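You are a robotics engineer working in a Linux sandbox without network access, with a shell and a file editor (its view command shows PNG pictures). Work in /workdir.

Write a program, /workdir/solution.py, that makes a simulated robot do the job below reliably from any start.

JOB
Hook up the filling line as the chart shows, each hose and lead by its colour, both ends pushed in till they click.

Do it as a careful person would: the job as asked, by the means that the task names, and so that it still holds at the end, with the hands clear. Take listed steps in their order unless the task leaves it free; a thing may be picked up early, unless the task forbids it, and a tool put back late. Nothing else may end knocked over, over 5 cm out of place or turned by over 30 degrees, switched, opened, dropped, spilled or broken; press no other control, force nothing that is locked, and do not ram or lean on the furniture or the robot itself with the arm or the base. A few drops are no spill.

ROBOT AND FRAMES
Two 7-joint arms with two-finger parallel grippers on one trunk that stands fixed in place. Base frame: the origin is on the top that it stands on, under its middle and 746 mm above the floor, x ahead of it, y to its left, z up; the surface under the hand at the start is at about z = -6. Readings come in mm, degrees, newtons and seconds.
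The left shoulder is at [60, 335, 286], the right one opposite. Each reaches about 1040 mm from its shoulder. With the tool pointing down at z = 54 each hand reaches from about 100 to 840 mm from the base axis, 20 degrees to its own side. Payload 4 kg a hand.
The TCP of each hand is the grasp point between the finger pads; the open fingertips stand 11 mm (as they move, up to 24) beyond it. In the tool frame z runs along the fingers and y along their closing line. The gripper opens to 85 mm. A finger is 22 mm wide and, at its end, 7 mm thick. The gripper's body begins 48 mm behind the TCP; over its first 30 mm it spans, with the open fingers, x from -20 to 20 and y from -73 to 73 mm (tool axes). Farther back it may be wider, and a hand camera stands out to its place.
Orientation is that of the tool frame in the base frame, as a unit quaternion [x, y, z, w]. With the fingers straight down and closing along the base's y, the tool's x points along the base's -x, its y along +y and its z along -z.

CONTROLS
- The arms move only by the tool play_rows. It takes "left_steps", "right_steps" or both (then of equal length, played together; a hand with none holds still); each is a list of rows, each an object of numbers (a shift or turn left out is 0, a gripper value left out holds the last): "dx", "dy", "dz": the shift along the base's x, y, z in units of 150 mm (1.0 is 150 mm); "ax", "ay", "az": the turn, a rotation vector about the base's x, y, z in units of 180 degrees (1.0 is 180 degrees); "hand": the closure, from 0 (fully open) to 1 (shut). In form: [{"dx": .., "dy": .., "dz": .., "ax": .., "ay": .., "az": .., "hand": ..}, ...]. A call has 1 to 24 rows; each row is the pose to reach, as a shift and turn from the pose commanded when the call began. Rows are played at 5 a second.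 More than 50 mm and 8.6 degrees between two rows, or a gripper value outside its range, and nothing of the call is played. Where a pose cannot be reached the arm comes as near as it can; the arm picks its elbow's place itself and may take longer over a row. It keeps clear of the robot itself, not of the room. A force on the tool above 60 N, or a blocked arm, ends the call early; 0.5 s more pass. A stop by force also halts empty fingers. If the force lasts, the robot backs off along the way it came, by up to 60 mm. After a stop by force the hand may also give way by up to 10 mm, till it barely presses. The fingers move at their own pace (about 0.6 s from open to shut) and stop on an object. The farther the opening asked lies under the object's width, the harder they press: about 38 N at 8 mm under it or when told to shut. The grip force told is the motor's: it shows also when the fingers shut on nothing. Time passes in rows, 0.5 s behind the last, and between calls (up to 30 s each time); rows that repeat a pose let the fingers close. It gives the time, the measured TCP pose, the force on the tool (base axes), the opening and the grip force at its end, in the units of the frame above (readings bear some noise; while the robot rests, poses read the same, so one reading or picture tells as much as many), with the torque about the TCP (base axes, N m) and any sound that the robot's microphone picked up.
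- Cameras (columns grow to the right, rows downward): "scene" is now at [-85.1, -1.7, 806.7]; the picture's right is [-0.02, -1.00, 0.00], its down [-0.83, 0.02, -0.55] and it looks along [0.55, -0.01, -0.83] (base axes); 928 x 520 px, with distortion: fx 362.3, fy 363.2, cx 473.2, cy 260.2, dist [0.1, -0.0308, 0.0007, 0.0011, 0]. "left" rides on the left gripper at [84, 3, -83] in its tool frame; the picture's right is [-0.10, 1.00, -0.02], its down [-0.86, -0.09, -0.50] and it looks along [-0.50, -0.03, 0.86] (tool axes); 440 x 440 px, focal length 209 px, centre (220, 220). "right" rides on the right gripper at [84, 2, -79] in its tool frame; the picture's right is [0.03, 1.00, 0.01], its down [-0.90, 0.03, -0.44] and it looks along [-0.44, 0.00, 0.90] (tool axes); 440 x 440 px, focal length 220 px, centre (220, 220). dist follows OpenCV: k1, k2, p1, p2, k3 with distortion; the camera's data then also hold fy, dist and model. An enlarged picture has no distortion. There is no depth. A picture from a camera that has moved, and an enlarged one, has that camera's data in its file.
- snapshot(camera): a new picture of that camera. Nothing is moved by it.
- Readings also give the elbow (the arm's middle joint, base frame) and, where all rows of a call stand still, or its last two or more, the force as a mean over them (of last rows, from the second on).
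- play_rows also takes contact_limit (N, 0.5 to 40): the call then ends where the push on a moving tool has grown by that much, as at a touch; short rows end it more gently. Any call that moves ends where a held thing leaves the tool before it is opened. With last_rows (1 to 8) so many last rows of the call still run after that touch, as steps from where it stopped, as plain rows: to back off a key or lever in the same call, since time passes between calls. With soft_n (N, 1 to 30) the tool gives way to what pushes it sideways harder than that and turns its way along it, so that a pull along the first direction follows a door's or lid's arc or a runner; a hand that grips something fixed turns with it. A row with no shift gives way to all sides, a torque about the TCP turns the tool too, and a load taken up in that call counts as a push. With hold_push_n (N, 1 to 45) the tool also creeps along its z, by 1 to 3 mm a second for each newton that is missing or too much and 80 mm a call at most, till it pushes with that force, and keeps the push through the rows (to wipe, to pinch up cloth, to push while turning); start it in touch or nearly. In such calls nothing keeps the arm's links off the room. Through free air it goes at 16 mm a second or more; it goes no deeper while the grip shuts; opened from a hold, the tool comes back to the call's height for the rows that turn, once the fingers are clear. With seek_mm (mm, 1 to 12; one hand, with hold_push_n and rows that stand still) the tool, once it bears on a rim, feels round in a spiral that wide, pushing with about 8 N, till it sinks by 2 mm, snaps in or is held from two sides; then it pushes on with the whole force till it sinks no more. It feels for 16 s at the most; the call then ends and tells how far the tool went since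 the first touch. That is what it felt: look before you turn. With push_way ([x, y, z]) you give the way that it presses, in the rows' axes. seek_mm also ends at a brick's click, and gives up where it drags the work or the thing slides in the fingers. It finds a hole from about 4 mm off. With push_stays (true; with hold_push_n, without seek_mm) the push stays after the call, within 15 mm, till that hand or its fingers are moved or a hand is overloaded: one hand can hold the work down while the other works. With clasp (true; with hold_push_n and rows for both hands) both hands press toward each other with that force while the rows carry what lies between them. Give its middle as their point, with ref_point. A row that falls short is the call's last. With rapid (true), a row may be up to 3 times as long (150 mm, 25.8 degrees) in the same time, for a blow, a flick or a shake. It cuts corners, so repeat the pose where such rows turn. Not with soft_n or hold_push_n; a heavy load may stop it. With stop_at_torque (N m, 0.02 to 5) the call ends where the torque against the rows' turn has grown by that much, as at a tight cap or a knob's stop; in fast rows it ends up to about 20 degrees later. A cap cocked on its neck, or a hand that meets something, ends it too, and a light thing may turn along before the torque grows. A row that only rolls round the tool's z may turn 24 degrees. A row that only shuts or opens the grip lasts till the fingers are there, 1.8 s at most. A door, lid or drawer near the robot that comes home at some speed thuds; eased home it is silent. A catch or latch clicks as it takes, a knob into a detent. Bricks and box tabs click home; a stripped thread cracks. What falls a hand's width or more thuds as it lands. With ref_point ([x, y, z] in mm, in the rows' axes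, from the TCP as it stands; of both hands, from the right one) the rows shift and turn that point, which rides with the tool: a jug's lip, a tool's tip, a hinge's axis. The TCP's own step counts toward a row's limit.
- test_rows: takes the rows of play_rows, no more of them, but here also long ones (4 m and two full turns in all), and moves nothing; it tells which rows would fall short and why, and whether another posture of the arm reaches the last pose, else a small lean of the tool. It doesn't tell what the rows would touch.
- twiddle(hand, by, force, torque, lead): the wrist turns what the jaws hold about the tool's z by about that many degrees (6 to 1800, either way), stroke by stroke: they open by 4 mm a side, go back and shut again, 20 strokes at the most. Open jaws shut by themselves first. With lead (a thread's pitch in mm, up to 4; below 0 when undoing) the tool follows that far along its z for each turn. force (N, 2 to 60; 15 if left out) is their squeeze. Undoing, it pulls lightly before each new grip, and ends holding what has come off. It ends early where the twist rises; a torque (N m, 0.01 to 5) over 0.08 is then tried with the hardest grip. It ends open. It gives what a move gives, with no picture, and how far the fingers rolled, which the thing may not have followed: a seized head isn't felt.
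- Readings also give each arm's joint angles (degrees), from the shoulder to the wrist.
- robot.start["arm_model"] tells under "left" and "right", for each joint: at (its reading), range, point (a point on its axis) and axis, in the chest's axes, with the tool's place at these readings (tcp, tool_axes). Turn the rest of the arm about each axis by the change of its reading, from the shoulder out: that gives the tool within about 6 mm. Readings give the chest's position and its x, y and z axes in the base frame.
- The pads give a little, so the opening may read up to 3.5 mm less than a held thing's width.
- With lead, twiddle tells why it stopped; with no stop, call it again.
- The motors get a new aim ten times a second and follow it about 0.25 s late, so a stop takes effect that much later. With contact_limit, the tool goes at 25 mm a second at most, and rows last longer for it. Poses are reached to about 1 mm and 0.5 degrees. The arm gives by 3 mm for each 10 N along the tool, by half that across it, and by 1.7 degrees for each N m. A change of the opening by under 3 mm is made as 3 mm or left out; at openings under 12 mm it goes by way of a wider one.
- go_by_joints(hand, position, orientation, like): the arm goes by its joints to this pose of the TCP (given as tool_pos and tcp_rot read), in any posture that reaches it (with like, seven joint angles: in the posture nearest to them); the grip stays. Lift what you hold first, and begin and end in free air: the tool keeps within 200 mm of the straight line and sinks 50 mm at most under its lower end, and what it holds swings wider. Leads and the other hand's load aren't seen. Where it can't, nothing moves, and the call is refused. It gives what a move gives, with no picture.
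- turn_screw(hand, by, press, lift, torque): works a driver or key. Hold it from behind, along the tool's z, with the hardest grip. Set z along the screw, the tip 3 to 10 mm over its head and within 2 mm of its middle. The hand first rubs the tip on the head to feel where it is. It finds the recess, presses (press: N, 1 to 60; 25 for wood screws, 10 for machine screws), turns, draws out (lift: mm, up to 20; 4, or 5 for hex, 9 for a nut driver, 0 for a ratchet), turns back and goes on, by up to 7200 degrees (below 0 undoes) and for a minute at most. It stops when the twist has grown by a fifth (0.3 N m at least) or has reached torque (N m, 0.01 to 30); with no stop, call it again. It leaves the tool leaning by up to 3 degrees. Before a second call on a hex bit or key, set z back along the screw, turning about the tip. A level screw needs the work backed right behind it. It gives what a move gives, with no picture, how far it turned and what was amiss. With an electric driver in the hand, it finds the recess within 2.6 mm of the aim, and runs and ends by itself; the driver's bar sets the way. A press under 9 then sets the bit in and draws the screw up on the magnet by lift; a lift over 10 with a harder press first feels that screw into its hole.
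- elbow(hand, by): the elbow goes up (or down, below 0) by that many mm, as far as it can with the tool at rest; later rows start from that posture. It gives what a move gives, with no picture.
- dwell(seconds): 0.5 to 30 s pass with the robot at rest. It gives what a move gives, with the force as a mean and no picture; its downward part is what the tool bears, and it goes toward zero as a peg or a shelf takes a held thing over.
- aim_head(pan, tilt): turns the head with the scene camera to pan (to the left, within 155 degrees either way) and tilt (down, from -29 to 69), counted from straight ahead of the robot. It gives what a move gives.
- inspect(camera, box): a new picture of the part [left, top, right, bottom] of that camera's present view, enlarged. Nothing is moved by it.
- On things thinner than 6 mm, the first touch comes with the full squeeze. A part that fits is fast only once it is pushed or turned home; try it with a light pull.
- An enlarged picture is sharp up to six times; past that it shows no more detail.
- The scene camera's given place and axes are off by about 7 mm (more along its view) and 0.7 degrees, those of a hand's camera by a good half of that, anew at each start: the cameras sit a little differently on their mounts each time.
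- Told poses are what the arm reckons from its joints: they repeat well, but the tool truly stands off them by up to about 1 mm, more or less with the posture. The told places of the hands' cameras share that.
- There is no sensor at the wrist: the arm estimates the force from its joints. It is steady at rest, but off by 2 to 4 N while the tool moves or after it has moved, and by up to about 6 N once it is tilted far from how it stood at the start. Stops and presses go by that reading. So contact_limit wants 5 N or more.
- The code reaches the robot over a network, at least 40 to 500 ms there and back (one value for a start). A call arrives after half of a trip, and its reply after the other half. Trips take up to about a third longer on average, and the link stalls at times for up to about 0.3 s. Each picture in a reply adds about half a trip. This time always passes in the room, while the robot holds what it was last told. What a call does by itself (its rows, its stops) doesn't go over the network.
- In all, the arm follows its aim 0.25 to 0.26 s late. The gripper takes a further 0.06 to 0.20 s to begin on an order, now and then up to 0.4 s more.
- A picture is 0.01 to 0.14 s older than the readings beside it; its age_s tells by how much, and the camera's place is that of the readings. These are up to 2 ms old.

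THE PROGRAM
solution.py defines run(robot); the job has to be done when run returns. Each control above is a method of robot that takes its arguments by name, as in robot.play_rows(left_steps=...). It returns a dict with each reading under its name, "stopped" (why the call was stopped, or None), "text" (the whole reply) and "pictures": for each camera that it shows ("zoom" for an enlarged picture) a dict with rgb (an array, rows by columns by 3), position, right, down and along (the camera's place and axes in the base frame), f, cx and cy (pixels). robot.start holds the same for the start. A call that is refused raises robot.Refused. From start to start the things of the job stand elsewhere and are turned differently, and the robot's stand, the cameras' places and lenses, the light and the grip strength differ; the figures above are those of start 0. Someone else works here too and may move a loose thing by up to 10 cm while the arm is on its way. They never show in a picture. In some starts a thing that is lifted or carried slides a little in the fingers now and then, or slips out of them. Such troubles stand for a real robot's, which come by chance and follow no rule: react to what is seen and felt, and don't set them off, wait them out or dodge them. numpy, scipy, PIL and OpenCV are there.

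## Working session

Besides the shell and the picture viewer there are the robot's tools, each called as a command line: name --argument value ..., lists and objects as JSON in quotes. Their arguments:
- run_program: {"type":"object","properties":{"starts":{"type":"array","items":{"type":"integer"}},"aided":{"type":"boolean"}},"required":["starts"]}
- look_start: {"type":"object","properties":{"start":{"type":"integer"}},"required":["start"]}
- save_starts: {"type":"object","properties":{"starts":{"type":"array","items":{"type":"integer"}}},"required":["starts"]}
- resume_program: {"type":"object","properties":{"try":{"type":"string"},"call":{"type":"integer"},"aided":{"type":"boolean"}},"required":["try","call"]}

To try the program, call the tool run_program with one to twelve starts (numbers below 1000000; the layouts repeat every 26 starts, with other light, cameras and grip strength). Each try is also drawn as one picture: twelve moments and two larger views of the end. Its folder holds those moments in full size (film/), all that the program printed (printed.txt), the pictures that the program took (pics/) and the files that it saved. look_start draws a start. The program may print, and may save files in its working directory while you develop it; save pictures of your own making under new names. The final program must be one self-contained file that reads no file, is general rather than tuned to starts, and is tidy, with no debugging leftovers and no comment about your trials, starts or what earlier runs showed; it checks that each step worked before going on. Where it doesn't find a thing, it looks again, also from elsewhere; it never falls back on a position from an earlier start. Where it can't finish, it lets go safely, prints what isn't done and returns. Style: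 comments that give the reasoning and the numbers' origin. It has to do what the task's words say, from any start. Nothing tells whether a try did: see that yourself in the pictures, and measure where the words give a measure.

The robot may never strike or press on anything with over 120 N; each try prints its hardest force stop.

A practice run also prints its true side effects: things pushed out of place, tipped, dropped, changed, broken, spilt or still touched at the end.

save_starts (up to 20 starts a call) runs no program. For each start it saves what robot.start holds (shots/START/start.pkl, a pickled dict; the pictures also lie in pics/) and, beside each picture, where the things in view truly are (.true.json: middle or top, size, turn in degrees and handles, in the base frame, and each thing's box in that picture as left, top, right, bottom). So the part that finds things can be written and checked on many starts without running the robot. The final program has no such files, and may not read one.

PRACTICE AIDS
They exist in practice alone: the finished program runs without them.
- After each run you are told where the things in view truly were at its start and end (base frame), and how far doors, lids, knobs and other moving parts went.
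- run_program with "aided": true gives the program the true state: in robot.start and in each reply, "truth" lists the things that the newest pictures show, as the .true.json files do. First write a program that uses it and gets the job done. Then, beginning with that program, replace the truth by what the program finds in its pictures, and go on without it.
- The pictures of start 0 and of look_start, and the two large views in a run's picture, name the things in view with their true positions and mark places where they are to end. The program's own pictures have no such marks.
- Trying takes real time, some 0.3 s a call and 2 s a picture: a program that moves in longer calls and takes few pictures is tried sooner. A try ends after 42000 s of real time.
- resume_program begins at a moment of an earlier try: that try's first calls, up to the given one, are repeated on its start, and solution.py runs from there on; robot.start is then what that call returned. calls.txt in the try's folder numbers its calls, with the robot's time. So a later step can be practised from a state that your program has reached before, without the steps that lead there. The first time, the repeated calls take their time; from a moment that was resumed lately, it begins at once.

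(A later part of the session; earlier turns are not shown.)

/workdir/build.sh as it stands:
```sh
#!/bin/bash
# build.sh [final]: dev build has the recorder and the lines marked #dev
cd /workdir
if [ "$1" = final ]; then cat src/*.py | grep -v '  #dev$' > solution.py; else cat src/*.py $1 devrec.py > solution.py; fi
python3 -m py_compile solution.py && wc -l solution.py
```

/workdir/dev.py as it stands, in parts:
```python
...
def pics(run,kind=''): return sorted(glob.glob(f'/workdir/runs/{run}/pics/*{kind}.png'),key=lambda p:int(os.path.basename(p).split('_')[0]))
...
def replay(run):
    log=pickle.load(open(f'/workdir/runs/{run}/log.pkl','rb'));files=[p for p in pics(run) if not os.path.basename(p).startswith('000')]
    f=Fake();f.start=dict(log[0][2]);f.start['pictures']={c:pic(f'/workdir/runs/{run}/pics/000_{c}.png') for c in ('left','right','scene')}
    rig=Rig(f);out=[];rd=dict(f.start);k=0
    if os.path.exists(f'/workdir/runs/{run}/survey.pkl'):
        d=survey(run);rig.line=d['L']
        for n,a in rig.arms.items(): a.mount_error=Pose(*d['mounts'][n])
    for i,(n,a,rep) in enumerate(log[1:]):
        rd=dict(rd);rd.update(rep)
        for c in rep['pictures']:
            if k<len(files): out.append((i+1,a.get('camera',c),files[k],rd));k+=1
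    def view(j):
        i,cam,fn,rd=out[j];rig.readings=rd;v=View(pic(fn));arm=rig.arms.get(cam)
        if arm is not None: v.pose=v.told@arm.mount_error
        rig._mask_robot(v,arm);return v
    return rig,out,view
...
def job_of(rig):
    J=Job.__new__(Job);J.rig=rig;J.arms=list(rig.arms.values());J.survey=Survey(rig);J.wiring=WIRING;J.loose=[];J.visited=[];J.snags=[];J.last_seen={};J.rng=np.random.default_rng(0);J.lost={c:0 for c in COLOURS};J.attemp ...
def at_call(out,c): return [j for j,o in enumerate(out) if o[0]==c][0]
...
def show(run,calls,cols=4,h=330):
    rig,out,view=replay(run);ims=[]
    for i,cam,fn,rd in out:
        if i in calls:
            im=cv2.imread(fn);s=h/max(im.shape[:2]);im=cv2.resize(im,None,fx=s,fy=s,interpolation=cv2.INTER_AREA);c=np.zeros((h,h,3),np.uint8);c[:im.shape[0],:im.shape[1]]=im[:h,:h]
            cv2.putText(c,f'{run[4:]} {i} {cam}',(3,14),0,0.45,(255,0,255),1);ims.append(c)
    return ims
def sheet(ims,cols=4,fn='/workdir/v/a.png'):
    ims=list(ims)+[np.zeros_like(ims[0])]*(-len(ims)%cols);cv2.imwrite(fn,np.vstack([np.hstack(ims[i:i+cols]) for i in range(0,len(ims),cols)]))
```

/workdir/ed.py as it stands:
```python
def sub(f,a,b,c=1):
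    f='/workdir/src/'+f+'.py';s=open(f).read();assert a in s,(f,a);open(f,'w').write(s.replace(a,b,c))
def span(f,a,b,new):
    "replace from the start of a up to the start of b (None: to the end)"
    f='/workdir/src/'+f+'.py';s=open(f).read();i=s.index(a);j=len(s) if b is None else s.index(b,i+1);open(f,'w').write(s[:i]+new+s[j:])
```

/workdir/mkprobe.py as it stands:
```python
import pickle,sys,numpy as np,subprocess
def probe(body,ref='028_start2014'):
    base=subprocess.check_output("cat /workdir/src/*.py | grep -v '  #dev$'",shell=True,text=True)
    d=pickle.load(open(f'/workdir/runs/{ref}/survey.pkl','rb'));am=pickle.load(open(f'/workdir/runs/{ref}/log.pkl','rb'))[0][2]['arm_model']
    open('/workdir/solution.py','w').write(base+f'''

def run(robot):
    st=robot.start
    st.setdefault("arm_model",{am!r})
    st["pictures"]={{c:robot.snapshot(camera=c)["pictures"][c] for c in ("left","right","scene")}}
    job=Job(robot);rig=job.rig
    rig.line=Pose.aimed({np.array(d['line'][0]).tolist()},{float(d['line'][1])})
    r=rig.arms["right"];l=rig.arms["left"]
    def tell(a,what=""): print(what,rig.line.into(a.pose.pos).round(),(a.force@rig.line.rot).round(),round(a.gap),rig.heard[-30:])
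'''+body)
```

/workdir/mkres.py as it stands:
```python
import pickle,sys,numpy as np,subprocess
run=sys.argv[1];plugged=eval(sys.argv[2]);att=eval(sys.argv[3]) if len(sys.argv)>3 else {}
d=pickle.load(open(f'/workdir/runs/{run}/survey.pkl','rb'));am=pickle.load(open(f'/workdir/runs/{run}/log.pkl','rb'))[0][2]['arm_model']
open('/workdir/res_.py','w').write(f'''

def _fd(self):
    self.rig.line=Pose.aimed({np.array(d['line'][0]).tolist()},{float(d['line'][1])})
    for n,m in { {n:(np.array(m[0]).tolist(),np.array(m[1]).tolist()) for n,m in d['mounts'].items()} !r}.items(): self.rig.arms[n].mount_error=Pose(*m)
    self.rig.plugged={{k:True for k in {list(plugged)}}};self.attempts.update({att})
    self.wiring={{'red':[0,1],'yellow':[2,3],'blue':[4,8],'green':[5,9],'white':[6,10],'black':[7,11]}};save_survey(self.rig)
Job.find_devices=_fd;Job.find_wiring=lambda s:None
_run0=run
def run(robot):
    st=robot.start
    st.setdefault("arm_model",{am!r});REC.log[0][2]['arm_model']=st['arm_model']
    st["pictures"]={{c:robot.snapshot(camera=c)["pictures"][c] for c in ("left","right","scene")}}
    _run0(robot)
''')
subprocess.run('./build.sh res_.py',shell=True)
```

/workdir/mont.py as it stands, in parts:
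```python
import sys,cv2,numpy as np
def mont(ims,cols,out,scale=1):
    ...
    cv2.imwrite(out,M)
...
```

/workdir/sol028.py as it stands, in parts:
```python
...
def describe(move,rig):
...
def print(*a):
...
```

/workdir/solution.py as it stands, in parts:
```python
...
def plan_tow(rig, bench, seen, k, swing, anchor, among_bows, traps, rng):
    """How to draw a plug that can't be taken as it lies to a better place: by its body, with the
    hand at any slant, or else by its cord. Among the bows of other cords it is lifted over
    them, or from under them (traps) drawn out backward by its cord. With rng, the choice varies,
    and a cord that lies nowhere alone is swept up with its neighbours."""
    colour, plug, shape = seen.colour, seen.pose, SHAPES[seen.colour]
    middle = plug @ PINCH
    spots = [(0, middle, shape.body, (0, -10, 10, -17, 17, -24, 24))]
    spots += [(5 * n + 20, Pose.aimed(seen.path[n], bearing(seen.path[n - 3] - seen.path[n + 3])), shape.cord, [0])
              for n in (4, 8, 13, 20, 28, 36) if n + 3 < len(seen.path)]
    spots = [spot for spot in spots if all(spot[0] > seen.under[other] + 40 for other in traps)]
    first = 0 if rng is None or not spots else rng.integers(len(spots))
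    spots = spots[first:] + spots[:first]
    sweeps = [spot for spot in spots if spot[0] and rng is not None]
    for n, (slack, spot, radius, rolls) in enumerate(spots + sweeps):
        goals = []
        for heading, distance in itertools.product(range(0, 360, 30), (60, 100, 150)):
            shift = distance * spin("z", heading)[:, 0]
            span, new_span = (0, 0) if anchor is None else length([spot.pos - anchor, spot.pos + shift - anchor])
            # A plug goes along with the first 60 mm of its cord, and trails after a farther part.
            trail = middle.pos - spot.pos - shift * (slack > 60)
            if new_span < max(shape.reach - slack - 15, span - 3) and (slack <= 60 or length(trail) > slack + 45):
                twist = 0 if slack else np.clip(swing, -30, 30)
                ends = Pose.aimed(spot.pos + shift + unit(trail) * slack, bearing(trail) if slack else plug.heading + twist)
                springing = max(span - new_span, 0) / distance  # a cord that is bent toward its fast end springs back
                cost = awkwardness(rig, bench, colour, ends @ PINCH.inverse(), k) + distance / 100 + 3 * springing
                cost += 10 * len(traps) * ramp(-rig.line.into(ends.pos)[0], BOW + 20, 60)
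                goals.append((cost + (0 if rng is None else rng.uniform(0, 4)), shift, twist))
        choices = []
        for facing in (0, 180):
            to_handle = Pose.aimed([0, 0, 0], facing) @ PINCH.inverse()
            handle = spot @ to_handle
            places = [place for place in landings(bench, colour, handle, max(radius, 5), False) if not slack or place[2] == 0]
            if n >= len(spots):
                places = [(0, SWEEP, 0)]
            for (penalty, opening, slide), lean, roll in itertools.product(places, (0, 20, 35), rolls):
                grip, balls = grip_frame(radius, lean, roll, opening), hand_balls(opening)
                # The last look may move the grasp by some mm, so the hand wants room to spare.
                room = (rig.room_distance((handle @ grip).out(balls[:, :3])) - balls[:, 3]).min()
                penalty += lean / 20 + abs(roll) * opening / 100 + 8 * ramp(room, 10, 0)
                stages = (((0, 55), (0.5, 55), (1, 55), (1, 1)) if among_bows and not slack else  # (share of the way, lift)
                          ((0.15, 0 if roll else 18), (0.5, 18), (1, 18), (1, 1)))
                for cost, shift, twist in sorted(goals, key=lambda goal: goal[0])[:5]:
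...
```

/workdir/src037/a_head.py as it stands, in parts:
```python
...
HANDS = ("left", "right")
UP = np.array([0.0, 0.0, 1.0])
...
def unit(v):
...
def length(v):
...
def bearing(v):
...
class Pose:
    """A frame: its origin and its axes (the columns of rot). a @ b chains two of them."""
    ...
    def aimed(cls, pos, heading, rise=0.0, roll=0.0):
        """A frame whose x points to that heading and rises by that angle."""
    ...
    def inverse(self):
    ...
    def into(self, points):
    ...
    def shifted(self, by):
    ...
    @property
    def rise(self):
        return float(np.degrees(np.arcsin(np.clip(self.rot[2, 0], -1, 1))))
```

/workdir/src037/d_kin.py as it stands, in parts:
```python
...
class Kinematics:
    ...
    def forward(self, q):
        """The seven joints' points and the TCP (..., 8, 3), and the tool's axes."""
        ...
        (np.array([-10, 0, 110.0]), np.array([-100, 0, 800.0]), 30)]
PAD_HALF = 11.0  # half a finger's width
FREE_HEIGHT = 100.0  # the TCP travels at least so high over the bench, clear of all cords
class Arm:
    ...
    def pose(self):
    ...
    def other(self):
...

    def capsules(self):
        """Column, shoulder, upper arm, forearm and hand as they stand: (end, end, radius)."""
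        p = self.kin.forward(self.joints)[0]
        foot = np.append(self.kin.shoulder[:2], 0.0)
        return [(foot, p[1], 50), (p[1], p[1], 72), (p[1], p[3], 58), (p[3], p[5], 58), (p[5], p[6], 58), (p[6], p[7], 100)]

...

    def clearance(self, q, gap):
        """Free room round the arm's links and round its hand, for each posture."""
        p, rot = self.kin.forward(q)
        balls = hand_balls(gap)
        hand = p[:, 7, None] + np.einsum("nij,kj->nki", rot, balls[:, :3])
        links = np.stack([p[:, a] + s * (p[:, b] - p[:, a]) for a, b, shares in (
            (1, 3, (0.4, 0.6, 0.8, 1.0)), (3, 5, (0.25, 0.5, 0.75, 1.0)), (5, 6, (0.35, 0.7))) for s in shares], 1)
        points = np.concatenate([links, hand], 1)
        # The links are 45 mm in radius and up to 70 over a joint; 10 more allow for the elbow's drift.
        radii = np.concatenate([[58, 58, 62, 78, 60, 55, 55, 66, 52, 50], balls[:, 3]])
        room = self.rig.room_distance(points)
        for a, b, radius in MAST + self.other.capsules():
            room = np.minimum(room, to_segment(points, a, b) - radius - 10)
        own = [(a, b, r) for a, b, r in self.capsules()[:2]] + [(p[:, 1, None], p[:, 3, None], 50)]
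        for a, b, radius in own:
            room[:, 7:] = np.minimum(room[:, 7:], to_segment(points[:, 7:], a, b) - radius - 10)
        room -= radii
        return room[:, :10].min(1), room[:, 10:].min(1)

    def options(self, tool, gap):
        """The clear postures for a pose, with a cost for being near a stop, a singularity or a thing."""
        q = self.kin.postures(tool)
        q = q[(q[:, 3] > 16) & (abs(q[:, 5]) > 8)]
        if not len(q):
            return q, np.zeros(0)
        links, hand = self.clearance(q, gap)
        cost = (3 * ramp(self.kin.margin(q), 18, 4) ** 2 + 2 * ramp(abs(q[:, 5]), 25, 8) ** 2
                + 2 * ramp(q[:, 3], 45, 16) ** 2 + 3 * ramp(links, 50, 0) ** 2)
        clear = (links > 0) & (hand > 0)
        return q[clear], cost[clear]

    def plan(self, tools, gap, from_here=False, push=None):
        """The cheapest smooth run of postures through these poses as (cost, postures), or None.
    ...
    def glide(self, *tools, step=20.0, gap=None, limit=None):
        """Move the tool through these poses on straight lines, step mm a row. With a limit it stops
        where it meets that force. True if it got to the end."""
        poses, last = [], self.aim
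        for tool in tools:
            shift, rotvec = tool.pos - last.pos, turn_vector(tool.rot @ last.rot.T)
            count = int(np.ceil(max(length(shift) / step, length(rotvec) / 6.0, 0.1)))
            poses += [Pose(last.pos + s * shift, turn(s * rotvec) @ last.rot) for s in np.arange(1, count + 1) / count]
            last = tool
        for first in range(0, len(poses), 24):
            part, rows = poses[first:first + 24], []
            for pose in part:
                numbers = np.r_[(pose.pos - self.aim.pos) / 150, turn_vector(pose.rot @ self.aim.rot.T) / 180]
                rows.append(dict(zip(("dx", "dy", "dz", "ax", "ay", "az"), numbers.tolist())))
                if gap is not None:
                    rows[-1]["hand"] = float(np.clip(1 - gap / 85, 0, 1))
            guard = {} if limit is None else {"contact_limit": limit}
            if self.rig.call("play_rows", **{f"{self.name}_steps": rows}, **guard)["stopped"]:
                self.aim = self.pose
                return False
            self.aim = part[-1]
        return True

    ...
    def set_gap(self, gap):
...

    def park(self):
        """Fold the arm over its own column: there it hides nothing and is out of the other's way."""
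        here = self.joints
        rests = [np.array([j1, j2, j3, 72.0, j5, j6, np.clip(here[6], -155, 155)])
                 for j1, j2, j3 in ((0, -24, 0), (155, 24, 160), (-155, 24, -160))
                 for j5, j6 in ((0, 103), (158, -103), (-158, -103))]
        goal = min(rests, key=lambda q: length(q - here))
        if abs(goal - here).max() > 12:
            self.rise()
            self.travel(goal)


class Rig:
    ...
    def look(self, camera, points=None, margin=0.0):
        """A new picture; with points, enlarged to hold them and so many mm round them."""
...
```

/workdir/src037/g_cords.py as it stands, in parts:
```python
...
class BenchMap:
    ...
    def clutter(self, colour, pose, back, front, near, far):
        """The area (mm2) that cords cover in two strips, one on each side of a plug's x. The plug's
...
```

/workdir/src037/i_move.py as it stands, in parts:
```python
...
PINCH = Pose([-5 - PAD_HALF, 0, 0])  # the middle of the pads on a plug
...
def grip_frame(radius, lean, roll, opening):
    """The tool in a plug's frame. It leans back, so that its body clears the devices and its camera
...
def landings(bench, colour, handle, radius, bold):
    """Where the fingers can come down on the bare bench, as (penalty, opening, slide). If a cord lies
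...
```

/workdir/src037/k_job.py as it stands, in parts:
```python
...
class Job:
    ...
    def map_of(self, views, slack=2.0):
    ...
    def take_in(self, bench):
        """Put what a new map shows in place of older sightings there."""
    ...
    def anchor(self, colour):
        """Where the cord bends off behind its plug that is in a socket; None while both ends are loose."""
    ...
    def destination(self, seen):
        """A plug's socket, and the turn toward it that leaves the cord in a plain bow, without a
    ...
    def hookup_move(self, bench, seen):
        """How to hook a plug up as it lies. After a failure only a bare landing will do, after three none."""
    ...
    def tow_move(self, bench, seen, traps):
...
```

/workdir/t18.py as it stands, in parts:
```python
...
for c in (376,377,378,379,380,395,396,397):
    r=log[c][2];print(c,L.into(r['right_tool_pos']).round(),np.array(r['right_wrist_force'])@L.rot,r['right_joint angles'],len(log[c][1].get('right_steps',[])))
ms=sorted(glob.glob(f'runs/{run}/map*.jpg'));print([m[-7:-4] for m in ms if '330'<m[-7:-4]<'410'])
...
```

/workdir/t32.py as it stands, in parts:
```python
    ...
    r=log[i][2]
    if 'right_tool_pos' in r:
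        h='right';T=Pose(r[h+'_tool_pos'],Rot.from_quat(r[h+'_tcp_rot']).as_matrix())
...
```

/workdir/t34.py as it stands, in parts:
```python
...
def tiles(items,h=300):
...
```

```bash
cd /workdir && grep -n -A40 "NEXT red" runs/037_start5028/log.txt | grep -v "disc\|standout\|held\|hole\|push cap" | cut -c1-150 | sed 's/ the force on the tool changed by as much.*//' | head -70
```

```text
1:NEXT red [(60, [-124.0, -139.0], 'right'), (43, [-52.0, 111.0], None)] call 39
2-  lying red [ 998.9 -161.3    3. ] h-7.5 r-3.7 -0.1 0.46
3-  lying red [ 990.9 -160.4    2.9] h-8.2 r-6.8 -0.1 0.62
4-  TOW right r 3.5 at [-37.  32.   4.] h67 lean 35 roll 0 endroll 0 open 22 slide 0 cost 23.6 to [-165.  -46.] []
5-  took right gap 5.2 grip 39.3 off [ 0.08 -0.04 -0.26]
6-NEXT white [(30, [-93.0, -207.0], 'right'), (10, [-43.0, -559.0], 'left')] call 57
7-  lying white [ 308.4 -145.6    6.3] h-143.2 r-3.9 4.3 0.96
8-  HOOK left SWITCH START swing 52 at [ -34. -557.    7.] h-52 lean 10 roll 0 endroll 0 open 26 slide 0 cost 2.3 to [-120. -590.]
9-  lying white [ 308.6 -145.4    4.7] h-143.3 r-2.3 2.6 0.98
10-  took left gap 14.1 grip 40.4 off [-0.18 -0.06 -0.12]
16-  JUDGE SWITCH START True
17-NEXT white [(5, [-139.0, -287.0], 'right')] call 90
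18-  lying white [582.1 -56.7   6. ] h-19.7 r-3.5 3.9 0.89
19-  HOOK right PUMP START swing -72 at [-130. -281.    7.] h72 lean 10 roll 0 endroll 0 open 26 slide 0 cost 1.9 to [-120. -360.]
20-  lying white [582.  -56.7   4.8] h-19.5 r-2.6 2.7 0.87
21-  took right gap 14.5 grip 40.1 off [-0.21  0.59 -0.14]
28-  JUDGE PUMP START True
29-NEXT black [(7, [-207.0, -313.0], 'right'), (7, [-128.0, -701.0], 'left')] call 122
30-  lying black [166.7 -52.1   1.8] h148.3 r-2.7 -0.3 0.9
31-  HOOK left BATTERY POWER swing 121 at [-126. -699.    7.] h-121 lean 10 roll 0 endroll 0 open 26 slide 0 cost 3.4 to [-120. -665.]
32-  lying black [167.2 -52.6   2.6] h148.3 r-1.3 0.5 0.95
33-  took left gap 14.5 grip 40.6 off [0.41 0.32 0.55]
39-  JUDGE BATTERY POWER True
40-NEXT black [(5, [-212.0, -336.0], 'right')] call 153
41-  lying black [539.5  17.5   2.3] h5.6 r-0.6 0.2 0.93
--
51:NEXT red [(43, [-173.0, -228.0], 'right'), (33, [-152.0, 32.0], None)] call 185
52-  lying red [914.  -60.8   4.1] h-43.8 r-5.3 1.0 0.19
53-  lying red [912.1 -52.4   4.4] h-23.5 r-2.5 1.3 0.6
54-  lying red [889.4 -23.4  19. ] h-37.2 r-12.9 16.0 0.38
55-  lying red [917.3 -56.    3.6] h-19.6 r-2.6 0.6 0.5
56-  lying red [910.2 -53.5   4.4] h-19.3 r0.4 1.3 0.97
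57-  TOW left r 8 at [-141.   47.    8.] h72 lean 35 roll -10 endroll -10 open 28 slide 0 cost 15.8 to [-131. -107.] []
58-  lying red [910.7 -53.3   4. ] h-19.2 r0.2 0.9 0.98
59-  took left gap 16.0 grip 39.9 off [ 0.35 -0.47  0.26]
60:NEXT red [(28, [-243.0, -349.0], 'right'), (36, [-142.0, -114.0], 'right')] call 208
61-  lying red [529.3  49.2   6.1] h168.1 r-1.3 3.0 0.99
62-  HOOK right FILTER IN swing 101 at [-236. -340.    8.] h-101 lean 10 roll 0 endroll 15 open 28 slide 0 cost 5.2 to [-120. -100.]
63-  lying red [529.2  49.2   4.6] h168.1 r-0.6 1.6 1.0
64-  took right gap 16.4 grip 39.7 off [ 0.16  0.27 -0.01]
70-  JUDGE FILTER IN True
71:NEXT red [(20, [-210.0, 23.0], None)] call 247
72-  lying red [903.7   3.5   5.4] h27.7 r-4.1 2.4 0.99
73-Trying again, since no hand can get at the red plug.
74:NEXT red [(30, [-210.0, 23.0], None)] call 255
75-  lying red [903.5   3.5   5.5] h27.6 r-4.2 2.4 0.99
76-Trying again, since no hand can get at the red plug.
77:NEXT red [(40, [-210.0, 23.0], None)] call 263
78-  lying red [903.4   3.4   5.4] h27.7 r-4.1 2.3 0.98
79-Trying again, since no hand can get at the red plug.
80:NEXT red [(50, [-210.0, 23.0], None)] call 271
81-  lying red [903.3   3.7   5.3] h27.7 r-4.2 2.2 0.99
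82-Trying again, since no hand can get at the red plug.
83:NEXT red [(60, [-210.0, 23.0], None)] call 279
84-  lying red [903.7   3.6   5. ] h27.6 r-4.2 2.0 0.99
85-Trying again, since no hand can get at the red plug.
86:NEXT red [(70, [-210.0, 23.0], None)] call 287
87-  lying red [903.6   3.5   5. ] h27.6 r-4.2 2.0 0.99
88-Trying again, since no hand can get at the red plug.
89:NEXT red [(80, [-210.0, 23.0], None)] call 295
90-  lying red [903.5   3.6   5.3] h27.7 r-4.2 2.3 0.98
91-Trying again, since no hand can get at the red plug.
92:NEXT red [(90, [-210.0, 23.0], None)] call 303
93-  lying red [903.8   3.5   5.4] h27.7 r-4.1 2.3 0.99
94-Trying again, since no hand can get at the red plug.
95-NEXT green [(22, [-377.0, -698.0], 'right'), (8, [-266.0, -403.0], 'right')] call 311
96-  lying green [470.1  75.8   4.6] h21.3 r-0.2 1.5 0.99
97-  HOOK right PUMP B swing -113 at [-261. -397.    8.] h113 lean 10 roll 0 endroll 0 open 28 slide 0 cost 2.2 to [-120. -310.]
98-  lying green [470.   75.9   4. ] h21.3 r-0.2 0.9 0.99
99-  took right gap 16.0 grip 40.0 off [-0.46 -0.27  0.5 ]
```

```bash
cd /workdir && rm -f v/a.png && cat > t44.py <<'E'
from dev import *
run='037_start5056'
rig,out,view=replay(run)
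log=pickle.load(open(f'runs/{run}/log.pkl','rb'))
rd={}
for i,(n,a,rep) in enumerate(log):
    rd.update(rep)
    if 240<=i<=276 and not 254<i<262:
        print(i,n[:6],a.get('contact_limit'),rig.line.into(rd['right_tool_pos']).round(),(np.array(rd['right_wrist_force'])@rig.line.rot).round(1),rd['right_finger_gap'],bool(rep.get('stopped')))
cs=[o[0] for o in out if 236<o[0]<277];print(cs)
sheet(show(run,cs[1:],h=330),cols=4)
E
python3 t44.py
```

```text
240 go_by_ None [-132. -628.  231.] [ 1.1 -3.9  0.3] 23.4 False
241 go_by_ None [-104. -621.  136.] [ 0.6 -4.  -1.4] 23.4 False
242 snapsh None [-104. -621.  136.] [ 0.6 -4.  -1.4] 23.4 False
243 inspec None [-104. -621.  136.] [ 0.6 -4.  -1.4] 23.4 False
244 go_by_ None [-108. -611.  136.] [ 0.6 -4.8 -1. ] 23.4 False
245 play_r None [-108. -611.  107.] [ 0.  -2.2 -0.3] 26.9 False
246 play_r 8 [-108. -611.   55.] [-0.9 -3.5  0. ] 26.9 False
247 inspec None [-108. -611.   55.] [-0.9 -3.5  0. ] 26.9 False
248 play_r 6 [-108. -611.   26.] [ 0.3 -3.  -0.6] 26.9 False
249 play_r None [-108. -611.   27.] [ 0.7 -2.1  0.2] 14.3 False
250 play_r 12 [-138. -591.   94.] [ 4.  -6.7 -5.1] 14.3 False
251 play_r 12 [ -54. -590.   65.] [-1.6 -1.6 -0.6] 14.3 False
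252 inspec None [ -54. -590.   65.] [-1.6 -1.6 -0.6] 14.3 False
253 play_r 8 [ -46. -590.   65.] [-3.2 -2.3 -2.6] 14.3 False
254 play_r 8 [ -42. -590.   65.] [-2.8 -2.5 -2.5] 14.3 False
262 play_r None [ -25. -591.   66.] [-15.3  -2.7  -4.8] 14.3 False
263 play_r None [ -21. -590.   66.] [-13.5  -1.4  -8.2] 14.3 False
264 play_r None [ -20. -590.   66.] [-18.5  -3.   -8.1] 14.3 False
265 play_r None [ -21. -590.   66.] [-2.9 -3.1 -3.1] 14.3 False
266 play_r None [ -21. -590.   66.] [-2.7 -2.9 -3.3] 23.4 False
267 inspec None [ -21. -590.   66.] [-2.7 -2.9 -3.3] 23.4 False
268 play_r 8 [ -21. -590.  125.] [-1.  -3.2 -6.5] 24.1 False
269 play_r 8 [ -24. -601.  103.] [ 0.9 -1.3  0.1] 23.4 False
270 play_r 8 [ -24. -601.  140.] [-0.8 -1.4 -5.8] 23.4 False
271 go_by_ None [ -54. -626.  173.] [  1.3   8.8 -26.4] 23.1 True
272 go_by_ None [-172. -650.  455.] [ 0.2 -3.8 -2.1] 23.4 False
273 go_by_ None [-209. -451.  611.] [-0.1 -3.6 -2.8] 23.4 False
274 inspec None [-209. -451.  611.] [-0.1 -3.6 -2.8] 23.4 False
275 inspec None [-209. -451.  611.] [-0.1 -3.6 -2.8] 23.4 False
276 go_by_ None [-209. -452.  611.] [-0.4 -3.5 -2.9] 23.4 False
[237, 238, 242, 243, 247, 252, 267, 274, 275]
```

View /workdir/v/a.png

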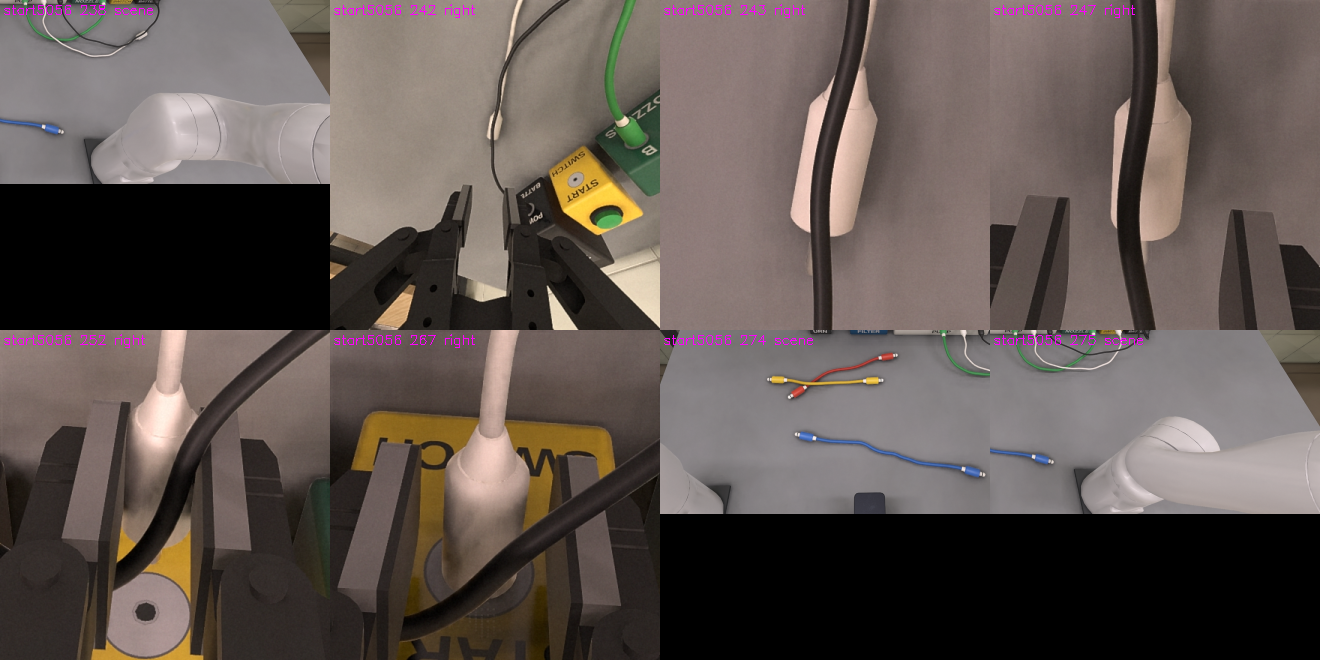

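```bash
cd /workdir && python3 - <<'E'
from mkprobe import probe
probe('''
    def up(z,lim=8): return r.glide(r.aim.shifted((rig.bench+z-r.aim.pos[2])*UP),limit=lim)
    print(up(230));tell(r,"up");rig.look("right");rig.look("scene",r.pose.pos,90)
    r.set_gap(70);tell(r,"open");rig.look("right");rig.look("scene",r.pose.pos,90)
    print(up(230));tell(r,"up");rig.look("right");rig.look("scene",r.pose.pos,90)
''','037_start5056')
E
```

```text
(no output)
```

resume_program --try "037_start5056" --call 267

```text
start 5056: the program ran to its end; ended at 481 s after 12 calls; force stops 0; side effects: none; picture: runs/038_start5056/film.png
truly, at the start (base frame, mm): red hose middle [382.0, 65.0, -2.0]; red coupler middle [322.0, 167.0, 1.0], turned -149.0 degrees; red coupler middle [418.0, -49.0, 1.0], turned 11.0 degrees; yellow hose middle [347.0, 104.0, 2.0]; yellow coupler middle [356.0, 218.0, 1.0], turned 178.0 degrees; yellow coupler middle [351.0, -11.0, 1.0], turned 1.0 degrees; blue hose middle [178.0, -39.0, -3.0]; blue coupler middle [215.0, 138.0, 1.0], turned -1.0 degrees; blue coupler middle [136.0, -214.0, 1.0], turned 145.0 degrees; green hose middle [303.0, -540.0, -3.0]; green coupler middle [357.0, -369.0, 1.0], turned 172.0 degrees; green coupler middle [215.0, -695.0, 1.0], turned -32.0 degrees; white lead middle [391.0, -229.0, -4.0]; white plug middle [268.0, -93.0, 0.0], turned -107.0 degrees; white plug middle [429.0, -409.0, 0.0], turned -16.0 degrees; black lead middle [276.0, -298.0, -4.0]
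truly, at the end (base frame, mm): red hose middle [382.0, 65.0, -2.0]; red coupler middle [322.0, 167.0, 1.0], turned -149.0 degrees; red coupler middle [418.0, -49.0, 1.0], turned 11.0 degrees; yellow hose middle [347.0, 104.0, 2.0]; yellow coupler middle [356.0, 218.0, 1.0], turned 178.0 degrees; yellow coupler middle [351.0, -11.0, 1.0], turned 1.0 degrees; blue hose middle [178.0, -39.0, -3.0]; blue coupler middle [215.0, 138.0, 1.0], turned -1.0 degrees; blue coupler middle [136.0, -214.0, 1.0], turned 145.0 degrees; green hose middle [392.0, -284.0, 25.0]; green coupler middle [475.0, -186.0, 39.0], turned 75.0 degrees; green coupler middle [471.0, -396.0, 39.0], turned -87.0 degrees; white lead middle [388.0, -344.0, 25.0]; white plug middle [475.0, -236.0, 39.0], turned 89.0 degrees; white plug middle [472.0, -466.0, 39.0], turned -91.0 degrees; black lead middle [423.0, -415.0, 62.0]
False
up [ -22. -591.  137.] [-1. -4. -4.] 24 
open [ -21. -590.  138.] [ 0. -1. -2.] 70 
False
up [ -21. -591.  157.] [ 0. -1. -1.] 70
```

```bash
cd /workdir && rm -f v/a.png && cat > t45.py <<'E'
from t34 import *
fs=pics(sys.argv[1])[-int(sys.argv[2]):]
sheet(tiles([(i,0,'',f) for i,f in enumerate(fs)],380),cols=int(sys.argv[3]))
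E
python3 t45.py 038_start5056 6 2
```

```text
(no output)
```

View /workdir/v/a.png

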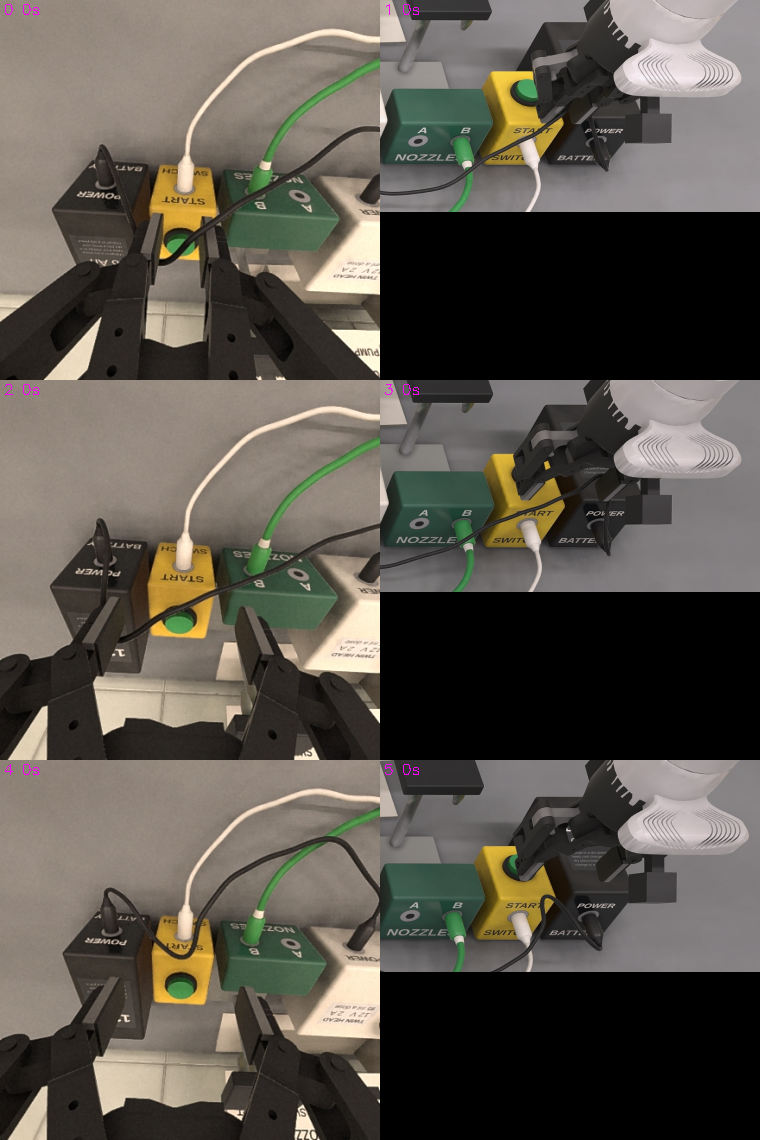

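```bash
cd /workdir && python3 - <<'E'
from ed import *
span('d_kin','    def rise(self):','    def park(self):','''    def rise(self):
        """Up out of the cords, slowly, if it can be to 200 mm, where no hooked-up one reaches the fingers.
        A cord round a finger clings while it is taut: so draw back from the sockets, and give way to a pull."""
        if self.aim.pos[2] > self.rig.bench + FREE_HEIGHT:
            return
        x, _, z = self.rig.line.into(self.aim.pos)
        back, inward = min(-70 - x, 0) * self.rig.line.ahead, unit((self.kin.shoulder - self.aim.pos) * (1, 1, 0))
        over = self.aim.shifted((FREE_HEIGHT - z) * UP)
        ways = [[over, over.shifted(back + 25 * UP), over.shifted(back + higher * UP + nearer * inward)]
                for higher, nearer in ((100, 0), (100, 70), (60, 100))]
        way = next((way for way in ways if self.plan(way, self.gap, from_here=True)), [over.shifted(25 * UP)])
        print("  rise", self.name, self.rig.line.into(self.aim.pos).round(), (way[-1].pos - over.pos).round())  #dev
        for limit in (8, 8, 8, 12, 20, 35):
            if self.glide(*(tool for tool in way[:-1] if tool.pos[2] > self.aim.pos[2]), way[-1], limit=limit):
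                return
            slackened = self.aim.shifted(25 * unit(self.force))
            if length(self.force) > 5 and len(self.options(slackened, self.gap)[0]):  # a free hand may read 5 N
                self.glide(slackened, limit=8)

''')
E
cat > t46.py <<'E'
from dev import *
import collections,io,contextlib
st=collections.Counter()
for run in sorted(glob.glob('runs/037_*')):
    run=run[5:];rig,out,view=replay(run);log=pickle.load(open(f'runs/{run}/log.pkl','rb'));rd={}
    for i,(n,a,rep) in enumerate(log):
        prev=dict(rd);rd.update(rep)
        for h in HANDS:
            if n=='play_rows' and a.get('contact_limit')==8 and f'{h}_steps' in a and a[f'{h}_steps'][-1]['dz']>0.3 and prev[f'{h}_finger_gap']>19:
                rig.readings=prev;arm=rig.arms[h];arm.aim=arm.pose;got=[]
                arm.glide=lambda *t,**k:got.append(t) or True
                with contextlib.redirect_stdout(io.StringIO()): arm.rise()
                if got:
                    key=(round(got[0][-1].pos[2]-rig.bench),round(length((got[0][-1].pos-got[0][-2].pos)[:2])) if len(got[0])>1 else 0);st[key]+=1
                    if key[0]<200: print(run,i,h,rig.line.into(arm.pose.pos).round(),arm.joints,key)
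print(st)
E
python3 t46.py
```

```text
037_start3020 400 left [ -18. -150.   66.] [ 36.   78.   40.   15.2 136.4 -87.4  58.1] (125, 0)
037_start5024 308 left [ -24. -514.   66.] [  52.9   74.4  -45.5   36.6 -116.5  -62.2  -89. ] (160, 100)
037_start5030 173 left [ -20. -404.   66.] [ 69.9  71.8  40.4  34.4 149.7 -74.  -48.9] (160, 100)
037_start5031 357 left [ -20. -475.   64.] [ 60.   76.8  -2.9  17.2  11.4  80.9 120.1] (125, 0)
037_start5032 378 left [ -19. -150.   64.] [  25.3   80.8  -59.4   19.1 -129.8  -82.2   46.5] (125, 0)
037_start5056 310 left [ -20. -472.   64.] [ 49.4  74.5 -44.   34.9  48.6  63.2 103.9] (160, 100)
Counter({(200, 0): 159, (125, 0): 3, (200, 70): 3, (160, 100): 3})
```

```bash
cd /workdir && grep -n -A7 "NEXT red" runs/037_start5028/log.txt | grep -v "disc\|standout\|held\|hole\|push cap" | cut -c1-150 | tail -16; rm -f v/a.png; cat > t47.py <<'E'
from dev import *
run='037_start5028'
rig,out,view=replay(run)
print([(o[0],o[1]) for o in out if 244<o[0]<256])
J=job_of(rig)
rig.plugged={k:True for k in (1,6,10,7,11)}
c=[o[0] for o in out if o[0]>247 and o[1]!='scene'][0]
v=view(at_call(out,c))
for a in J.arms:a.aim=a.pose
b=J.map_of([v]);new=J.take_in(b)
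seen=[s for s in new if s.colour=='red'][0]
seen=seen._replace(pose=Pose.aimed([903.5,3.5,3],27.6,0))
print(len(seen.path),seen.under,rig.line.into(seen.path)[::4,:2].round().tolist(),J.destination(seen))
for n in (0,4,8,13,20,28,36):
    if n+3<len(seen.path):
        spot=Pose.aimed(seen.path[n], bearing(seen.path[n - 3] - seen.path[n + 3])) if n else seen.pose@PINCH
        for facing in (0,):
            h=spot@Pose.aimed([0,0,0],facing)@PINCH.inverse();r=3.5 if n else 8
            print(n,facing,rig.line.into(spot.pos).round(),round(length(spot.pos-J.anchor('red'))),190-5*n-35,landings(b,'red',h,max(r,5),False),[[len(a.options(h@grip_frame(r,lean,0,22),22)[0]) for lean in (0,20,35,50)] for a in J.arms],[[len(a.options((h@grip_frame(r,lean,0,22)).shifted(110*UP),22)[0]) for lean in (0,20,35,50)] for a in J.arms])
sheet(show(run,[246,c],h=450),cols=2)
E
python3 t47.py
```

```text
166-  lying red [904.3   1.7   3.4] h28.2 r-3.5 0.4 0.87
167-  took left gap 16.4 grip 40.0 off [ 1.23 -0.79 -2.13]
168-  STOP 546 stopped in row 1 (left hand): the force on the tool changed by as much as was asked; the c None
169:NEXT red [(20, [-231.0, -36.0], None)] call 552
170-  lying red [843.7  29.    5.2] h32.7 r-1.3 2.1 0.99
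171-  TOW left r 8 at [-222.  -21.    8.] h125 lean 35 roll -10 endroll -10 open 22 slide 14 cost 17.0 to [-211. -168.] []
172-  lying red [844.4  27.4   3.7] h33.3 r-0.6 0.6 0.98
173-  lying red [844.   27.3   3.5] h33.4 r-0.6 0.4 0.88
174-  took left gap 16.4 grip 39.9 off [0.27 0.06 0.24]
175-  STOP 566 stopped in row 9 (left hand): the force on the tool changed by as much as was asked; the c None
176-  STOP 568 stopped in row 2 (left hand): the force on the tool changed by as much as was asked; the c None
177:NEXT red [(17, [-249.0, -169.0], 'right')] call 574
178-  lying red [713.9  49.7   4.9] h61.8 r-0.5 1.8 1.0
179-  HOOK right URN OUT swing -153 at [-241. -153.    8.] h153 lean 10 roll 0 endroll 30 open 28 slide 0 cost 10.8 to [-70.  -0.]
180-  lying red [714.   49.5   4.2] h61.9 r-0.3 1.2 0.99
181-  took right gap 16.0 grip 39.9 off [0.42 0.36 0.49]
[(246, 'scene'), (247, 'scene'), (250, 'left'), (251, 'left'), (254, 'scene'), (255, 'scene')]
34 {} [[-180.0, 13.0], [-166.0, -1.0], [-151.0, -15.0], [-136.0, -28.0], [-122.0, -41.0], [-107.0, -55.0], [-92.0, -68.0], [-77.0, -81.0], [-57.0, -85.0]] (0, -118.96830184001851)
0 0 [-191.   23.    8.] 186 155 [] [[0, 0, 0, 0], [0, 0, 0, 0]] [[0, 0, 0, 0], [0, 0, 0, 0]]
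4 0 [-166.   -1.    4.] 154 135 [(0, 22, 0), (1, 16, 0)] [[0, 0, 0, 0], [0, 0, 0, 0]] [[0, 0, 0, 0], [0, 0, 0, 0]]
8 0 [-151.  -15.    4.] 135 115 [(0, 22, 0), (1, 16, 0)] [[0, 0, 0, 0], [0, 0, 0, 0]] [[0, 0, 0, 0], [0, 0, 0, 0]]
13 0 [-133.  -31.    4.] 111 90 [(0, 22, 0), (1, 16, 0)] [[0, 0, 0, 0], [0, 0, 0, 0]] [[0, 0, 0, 0], [0, 0, 0, 0]]
20 0 [-107.  -55.    4.] 80 55 [(0, 22, 0), (1, 16, 0)] [[0, 0, 0, 0], [0, 0, 0, 0]] [[0, 0, 0, 0], [0, 0, 0, 0]]
28 0 [-77. -81.   4.] 51 15 [(0, 22, 0), (1, 16, 0)] [[0, 0, 0, 0], [0, 0, 0, 0]] [[0, 0, 0, 0], [0, 0, 0, 0]]
```

View /workdir/v/a.png

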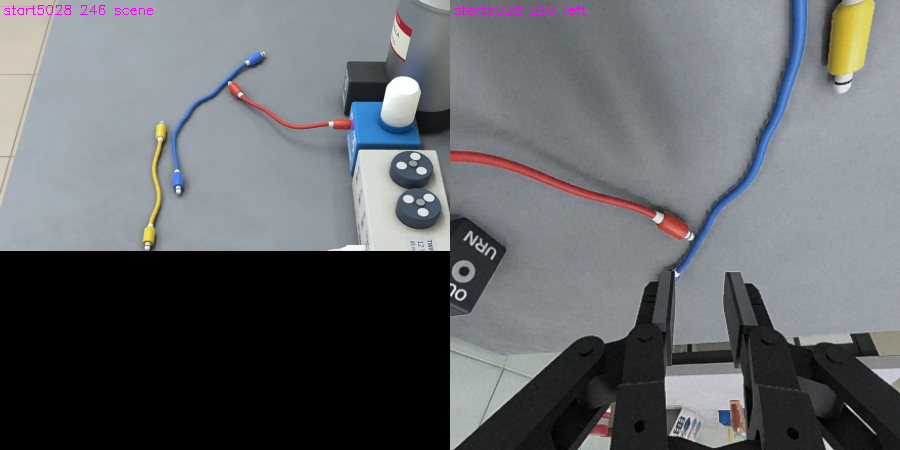

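```bash
cd /workdir && python3 - <<'E'
from ed import *
sub('d_kin','''    def capsules(self):
        """Column, shoulder, upper arm, forearm and hand as they stand: (end, end, radius)."""
        p = self.kin.forward(self.joints)[0]
''','''    def capsules(self, q=None):
        """Column, shoulder, upper arm, forearm and hand as they stand, or in that posture: (end, end, radius)."""
        p = self.kin.forward(self.joints if q is None else q)[0]
''')
sub('d_kin','''    def clearance(self, q, gap):
        """Free room round the arm's links and round its hand, for each posture."""
''','''    def clearance(self, q, gap, others=None):
        """Free room round the arm's links and round its hand, for each posture, with the other arm
        as it stands or in that posture."""
''')
sub('d_kin','MAST + self.other.capsules():','MAST + self.other.capsules(others):')
sub('d_kin','''        links, hand = self.clearance(q, gap)
''','''        links, hand = self.clearance(q, gap, PARKED[0])  # one arm is parked before the other works
''')
sub('d_kin','''PAD_HALF = 11.0''','''# An arm folded over its own column, with the shoulder and the wrist each turned in one of three ways.
PARKED = np.array([(*shoulder, 72.0, *wrist, 0) for shoulder in ((0, -24, 0), (155, 24, 160), (-155, 24, -160))
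                   for wrist in ((0, 103), (158, -103), (-158, -103))])
PAD_HALF = 11.0''')
span('d_kin','        rests = [np.array','        if abs(goal - here).max() > 12:','''        goal = np.append(PARKED[length(PARKED - here).argmin(), :6], np.clip(here[6], -155, 155))
''')
E
cat >> t47.py <<'E'
m=J.hookup_move(b,seen);print(m and (m.arm.name,describe(m,rig)))
m=J.tow_move(b,seen,[]);print(m and (m.arm.name,m.hold.radius,describe(m,rig)))
E
python3 t47.py | tail -8; grep -n -A9 "def park" src/d_kin.py
```

```text
0 0 [-191.   23.    8.] 186 155 [] [[0, 0, 0, 0], [0, 0, 42, 38]] [[0, 0, 0, 0], [0, 0, 43, 44]]
4 0 [-166.   -1.    4.] 154 135 [(0, 22, 0), (1, 16, 0)] [[0, 0, 0, 0], [0, 0, 0, 0]] [[0, 0, 0, 0], [0, 0, 38, 38]]
8 0 [-151.  -15.    4.] 135 115 [(0, 22, 0), (1, 16, 0)] [[0, 0, 0, 0], [0, 0, 0, 0]] [[0, 0, 0, 0], [0, 0, 38, 40]]
13 0 [-133.  -31.    4.] 111 90 [(0, 22, 0), (1, 16, 0)] [[0, 0, 0, 0], [0, 41, 0, 0]] [[0, 0, 0, 0], [0, 0, 38, 0]]
20 0 [-107.  -55.    4.] 80 55 [(0, 22, 0), (1, 16, 0)] [[0, 0, 0, 0], [0, 0, 0, 0]] [[0, 0, 0, 0], [0, 38, 0, 0]]
28 0 [-77. -81.   4.] 51 15 [(0, 22, 0), (1, 16, 0)] [[0, 0, 0, 0], [0, 0, 0, 0]] [[0, 0, 0, 0], [0, 0, 0, 0]]
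None
None
361:    def park(self):
362-        """Fold the arm over its own column: there it hides nothing and is out of the other's way."""
363-        here = self.joints
364-        goal = np.append(PARKED[length(PARKED - here).argmin(), :6], np.clip(here[6], -155, 155))
365-        if abs(goal - here).max() > 12:
366-            self.rise()
367-            self.travel(goal)
368-
369-
370-class Rig:
```

```bash
cd /workdir && cat >> t47.py <<'E'
print([(s,round(b.clutter('red',seen.pose,s-29,s-2,9.5,19.5))) for s in range(-42,61,6)])
im=bgr(b.ratio*120)
for n,c in b.cords.items(): im[c]=DRAW[n]
Q=lambda p:tuple(np.round(((b.line.into(p)[:2]-(b.FAR,b.RIGHT))/b.CELL)[::-1]).astype(int).tolist())
for s in (9.5,19.5,-9.5,-19.5): cv2.line(im,Q(seen.pose.out([-71,s,0])),Q(seen.pose.out([-2,s,0])),(0,0,0),1)
x,y=Q(seen.pose.pos);cv2.imwrite('v/a.png',cv2.resize(im[y-80:y+80,x-80:x+80],None,fx=3,fy=3,interpolation=0))
E
rm -f v/a.png; python3 t47.py | tail -1
```

```text
[(-42, 198), (-36, 174), (-30, 121), (-24, 82), (-18, 86), (-12, 135), (-6, 144), (0, 140), (6, 122), (12, 58), (18, 58), (24, 102), (30, 167), (36, 227), (42, 212), (48, 157), (54, 112), (60, 33)]
```

View /workdir/v/a.png

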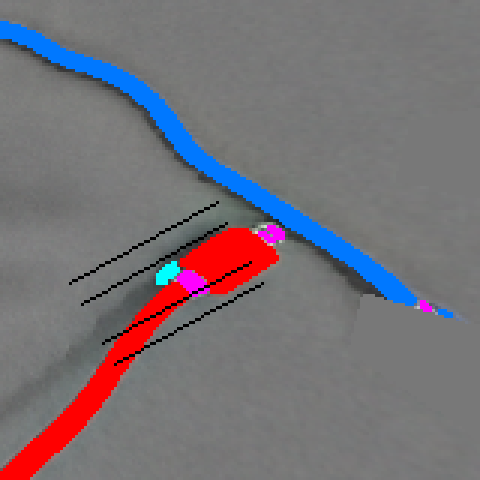

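```bash
cd /workdir && python3 - <<'E'
from ed import *
span('i_move','''    spots = spots[first:] + spots[:first]
''','        goals = []','''    for bold, (slack, spot, radius, rolls) in itertools.product([False] if traps else [False, True], spots[first:] + spots[:first]):
''')
sub('i_move','max(radius, 5), False) if not slack','max(radius, 5), bold) if not slack')
sub('i_move','            if n >= len(spots):\n','            if bold and slack:\n')
sub('i_move','''    them, or from under them (traps) drawn out backward by its cord. With rng, the choice varies,
    and a cord that lies nowhere alone is swept up with its neighbours."""''','''    them, or from under them (traps) drawn out backward by its cord. A cord that lies nowhere alone
    is swept up with its neighbours. With rng, the choice varies."""''')
E
python3 t47.py | tail -3 | head -2; python3 t42.py | tail -11 | cut -c1-100; ./build.sh; python3 t14.py | tail -1; python3 mkres.py 037_start5056 "[5,9,7,11,6,10]"; sed -i 's/^    _run0(robot)$/    job=Job(robot);job.find_devices();job.clear_hands();job.park();final_picture(job)/' solution.py
```

```text
None
('right', 8, 'at [-199.   37.    8.] h119 lean 35 roll 0 endroll 0 open 22 slide 12 cost 26.1 to [-187. -111.]')
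('left', 8, 'at [ -10. -182.    8.] h66 lean 20 roll -24 endroll -24 open 22 slide -38 cost 21.9 to 
('left', 8, 'at [ -10. -182.    8.] h66 lean 20 roll -24 endroll -24 open 22 slide -38 cost 22.0 to 
('right', 3.5, 'at [ -56. -265.    4.] h-49 lean 0 roll 0 endroll 0 open 22 slide 0 cost 10.8 to [-1
('right', 3.5, 'at [ -56. -265.    4.] h-49 lean 0 roll 0 endroll 0 open 22 slide 0 cost 12.3 to [-1
('left', 8, 'at [ -10. -182.    8.] h66 lean 20 roll -24 endroll -24 open 22 slide -38 cost 22.3 to 
('left', 8, 'at [ -10. -182.    8.] h66 lean 20 roll -24 endroll -24 open 22 slide -38 cost 24.1 to 
('right', 3.5, 'at [ -56. -265.    4.] h-49 lean 0 roll 0 endroll 0 open 22 slide 0 cost 10.7 to [-1
('left', 8, 'at [ -10. -182.    8.] h66 lean 35 roll -24 endroll -24 open 22 slide 0 cost 30.0 to [-
('left', 8, 'at [ -10. -182.    8.] h66 lean 35 roll -24 endroll -24 open 22 slide 0 cost 30.1 to [-
('right', 3.5, 'at [ -56. -265.    4.] h-49 lean 0 roll 0 endroll 0 open 34 slide 0 cost 12.4 to [-1
('right', 3.5, 'at [ -56. -265.    4.] h-49 lean 0 roll 0 endroll 0 open 34 slide 0 cost 14.2 to [-1
2008 solution.py
4 at [ -99. -350.    7.] h90 lean 10 roll 0 endroll 0 open 20 slide -26 cost 8.7 to [ -70. -405.] True
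2022 solution.py
```

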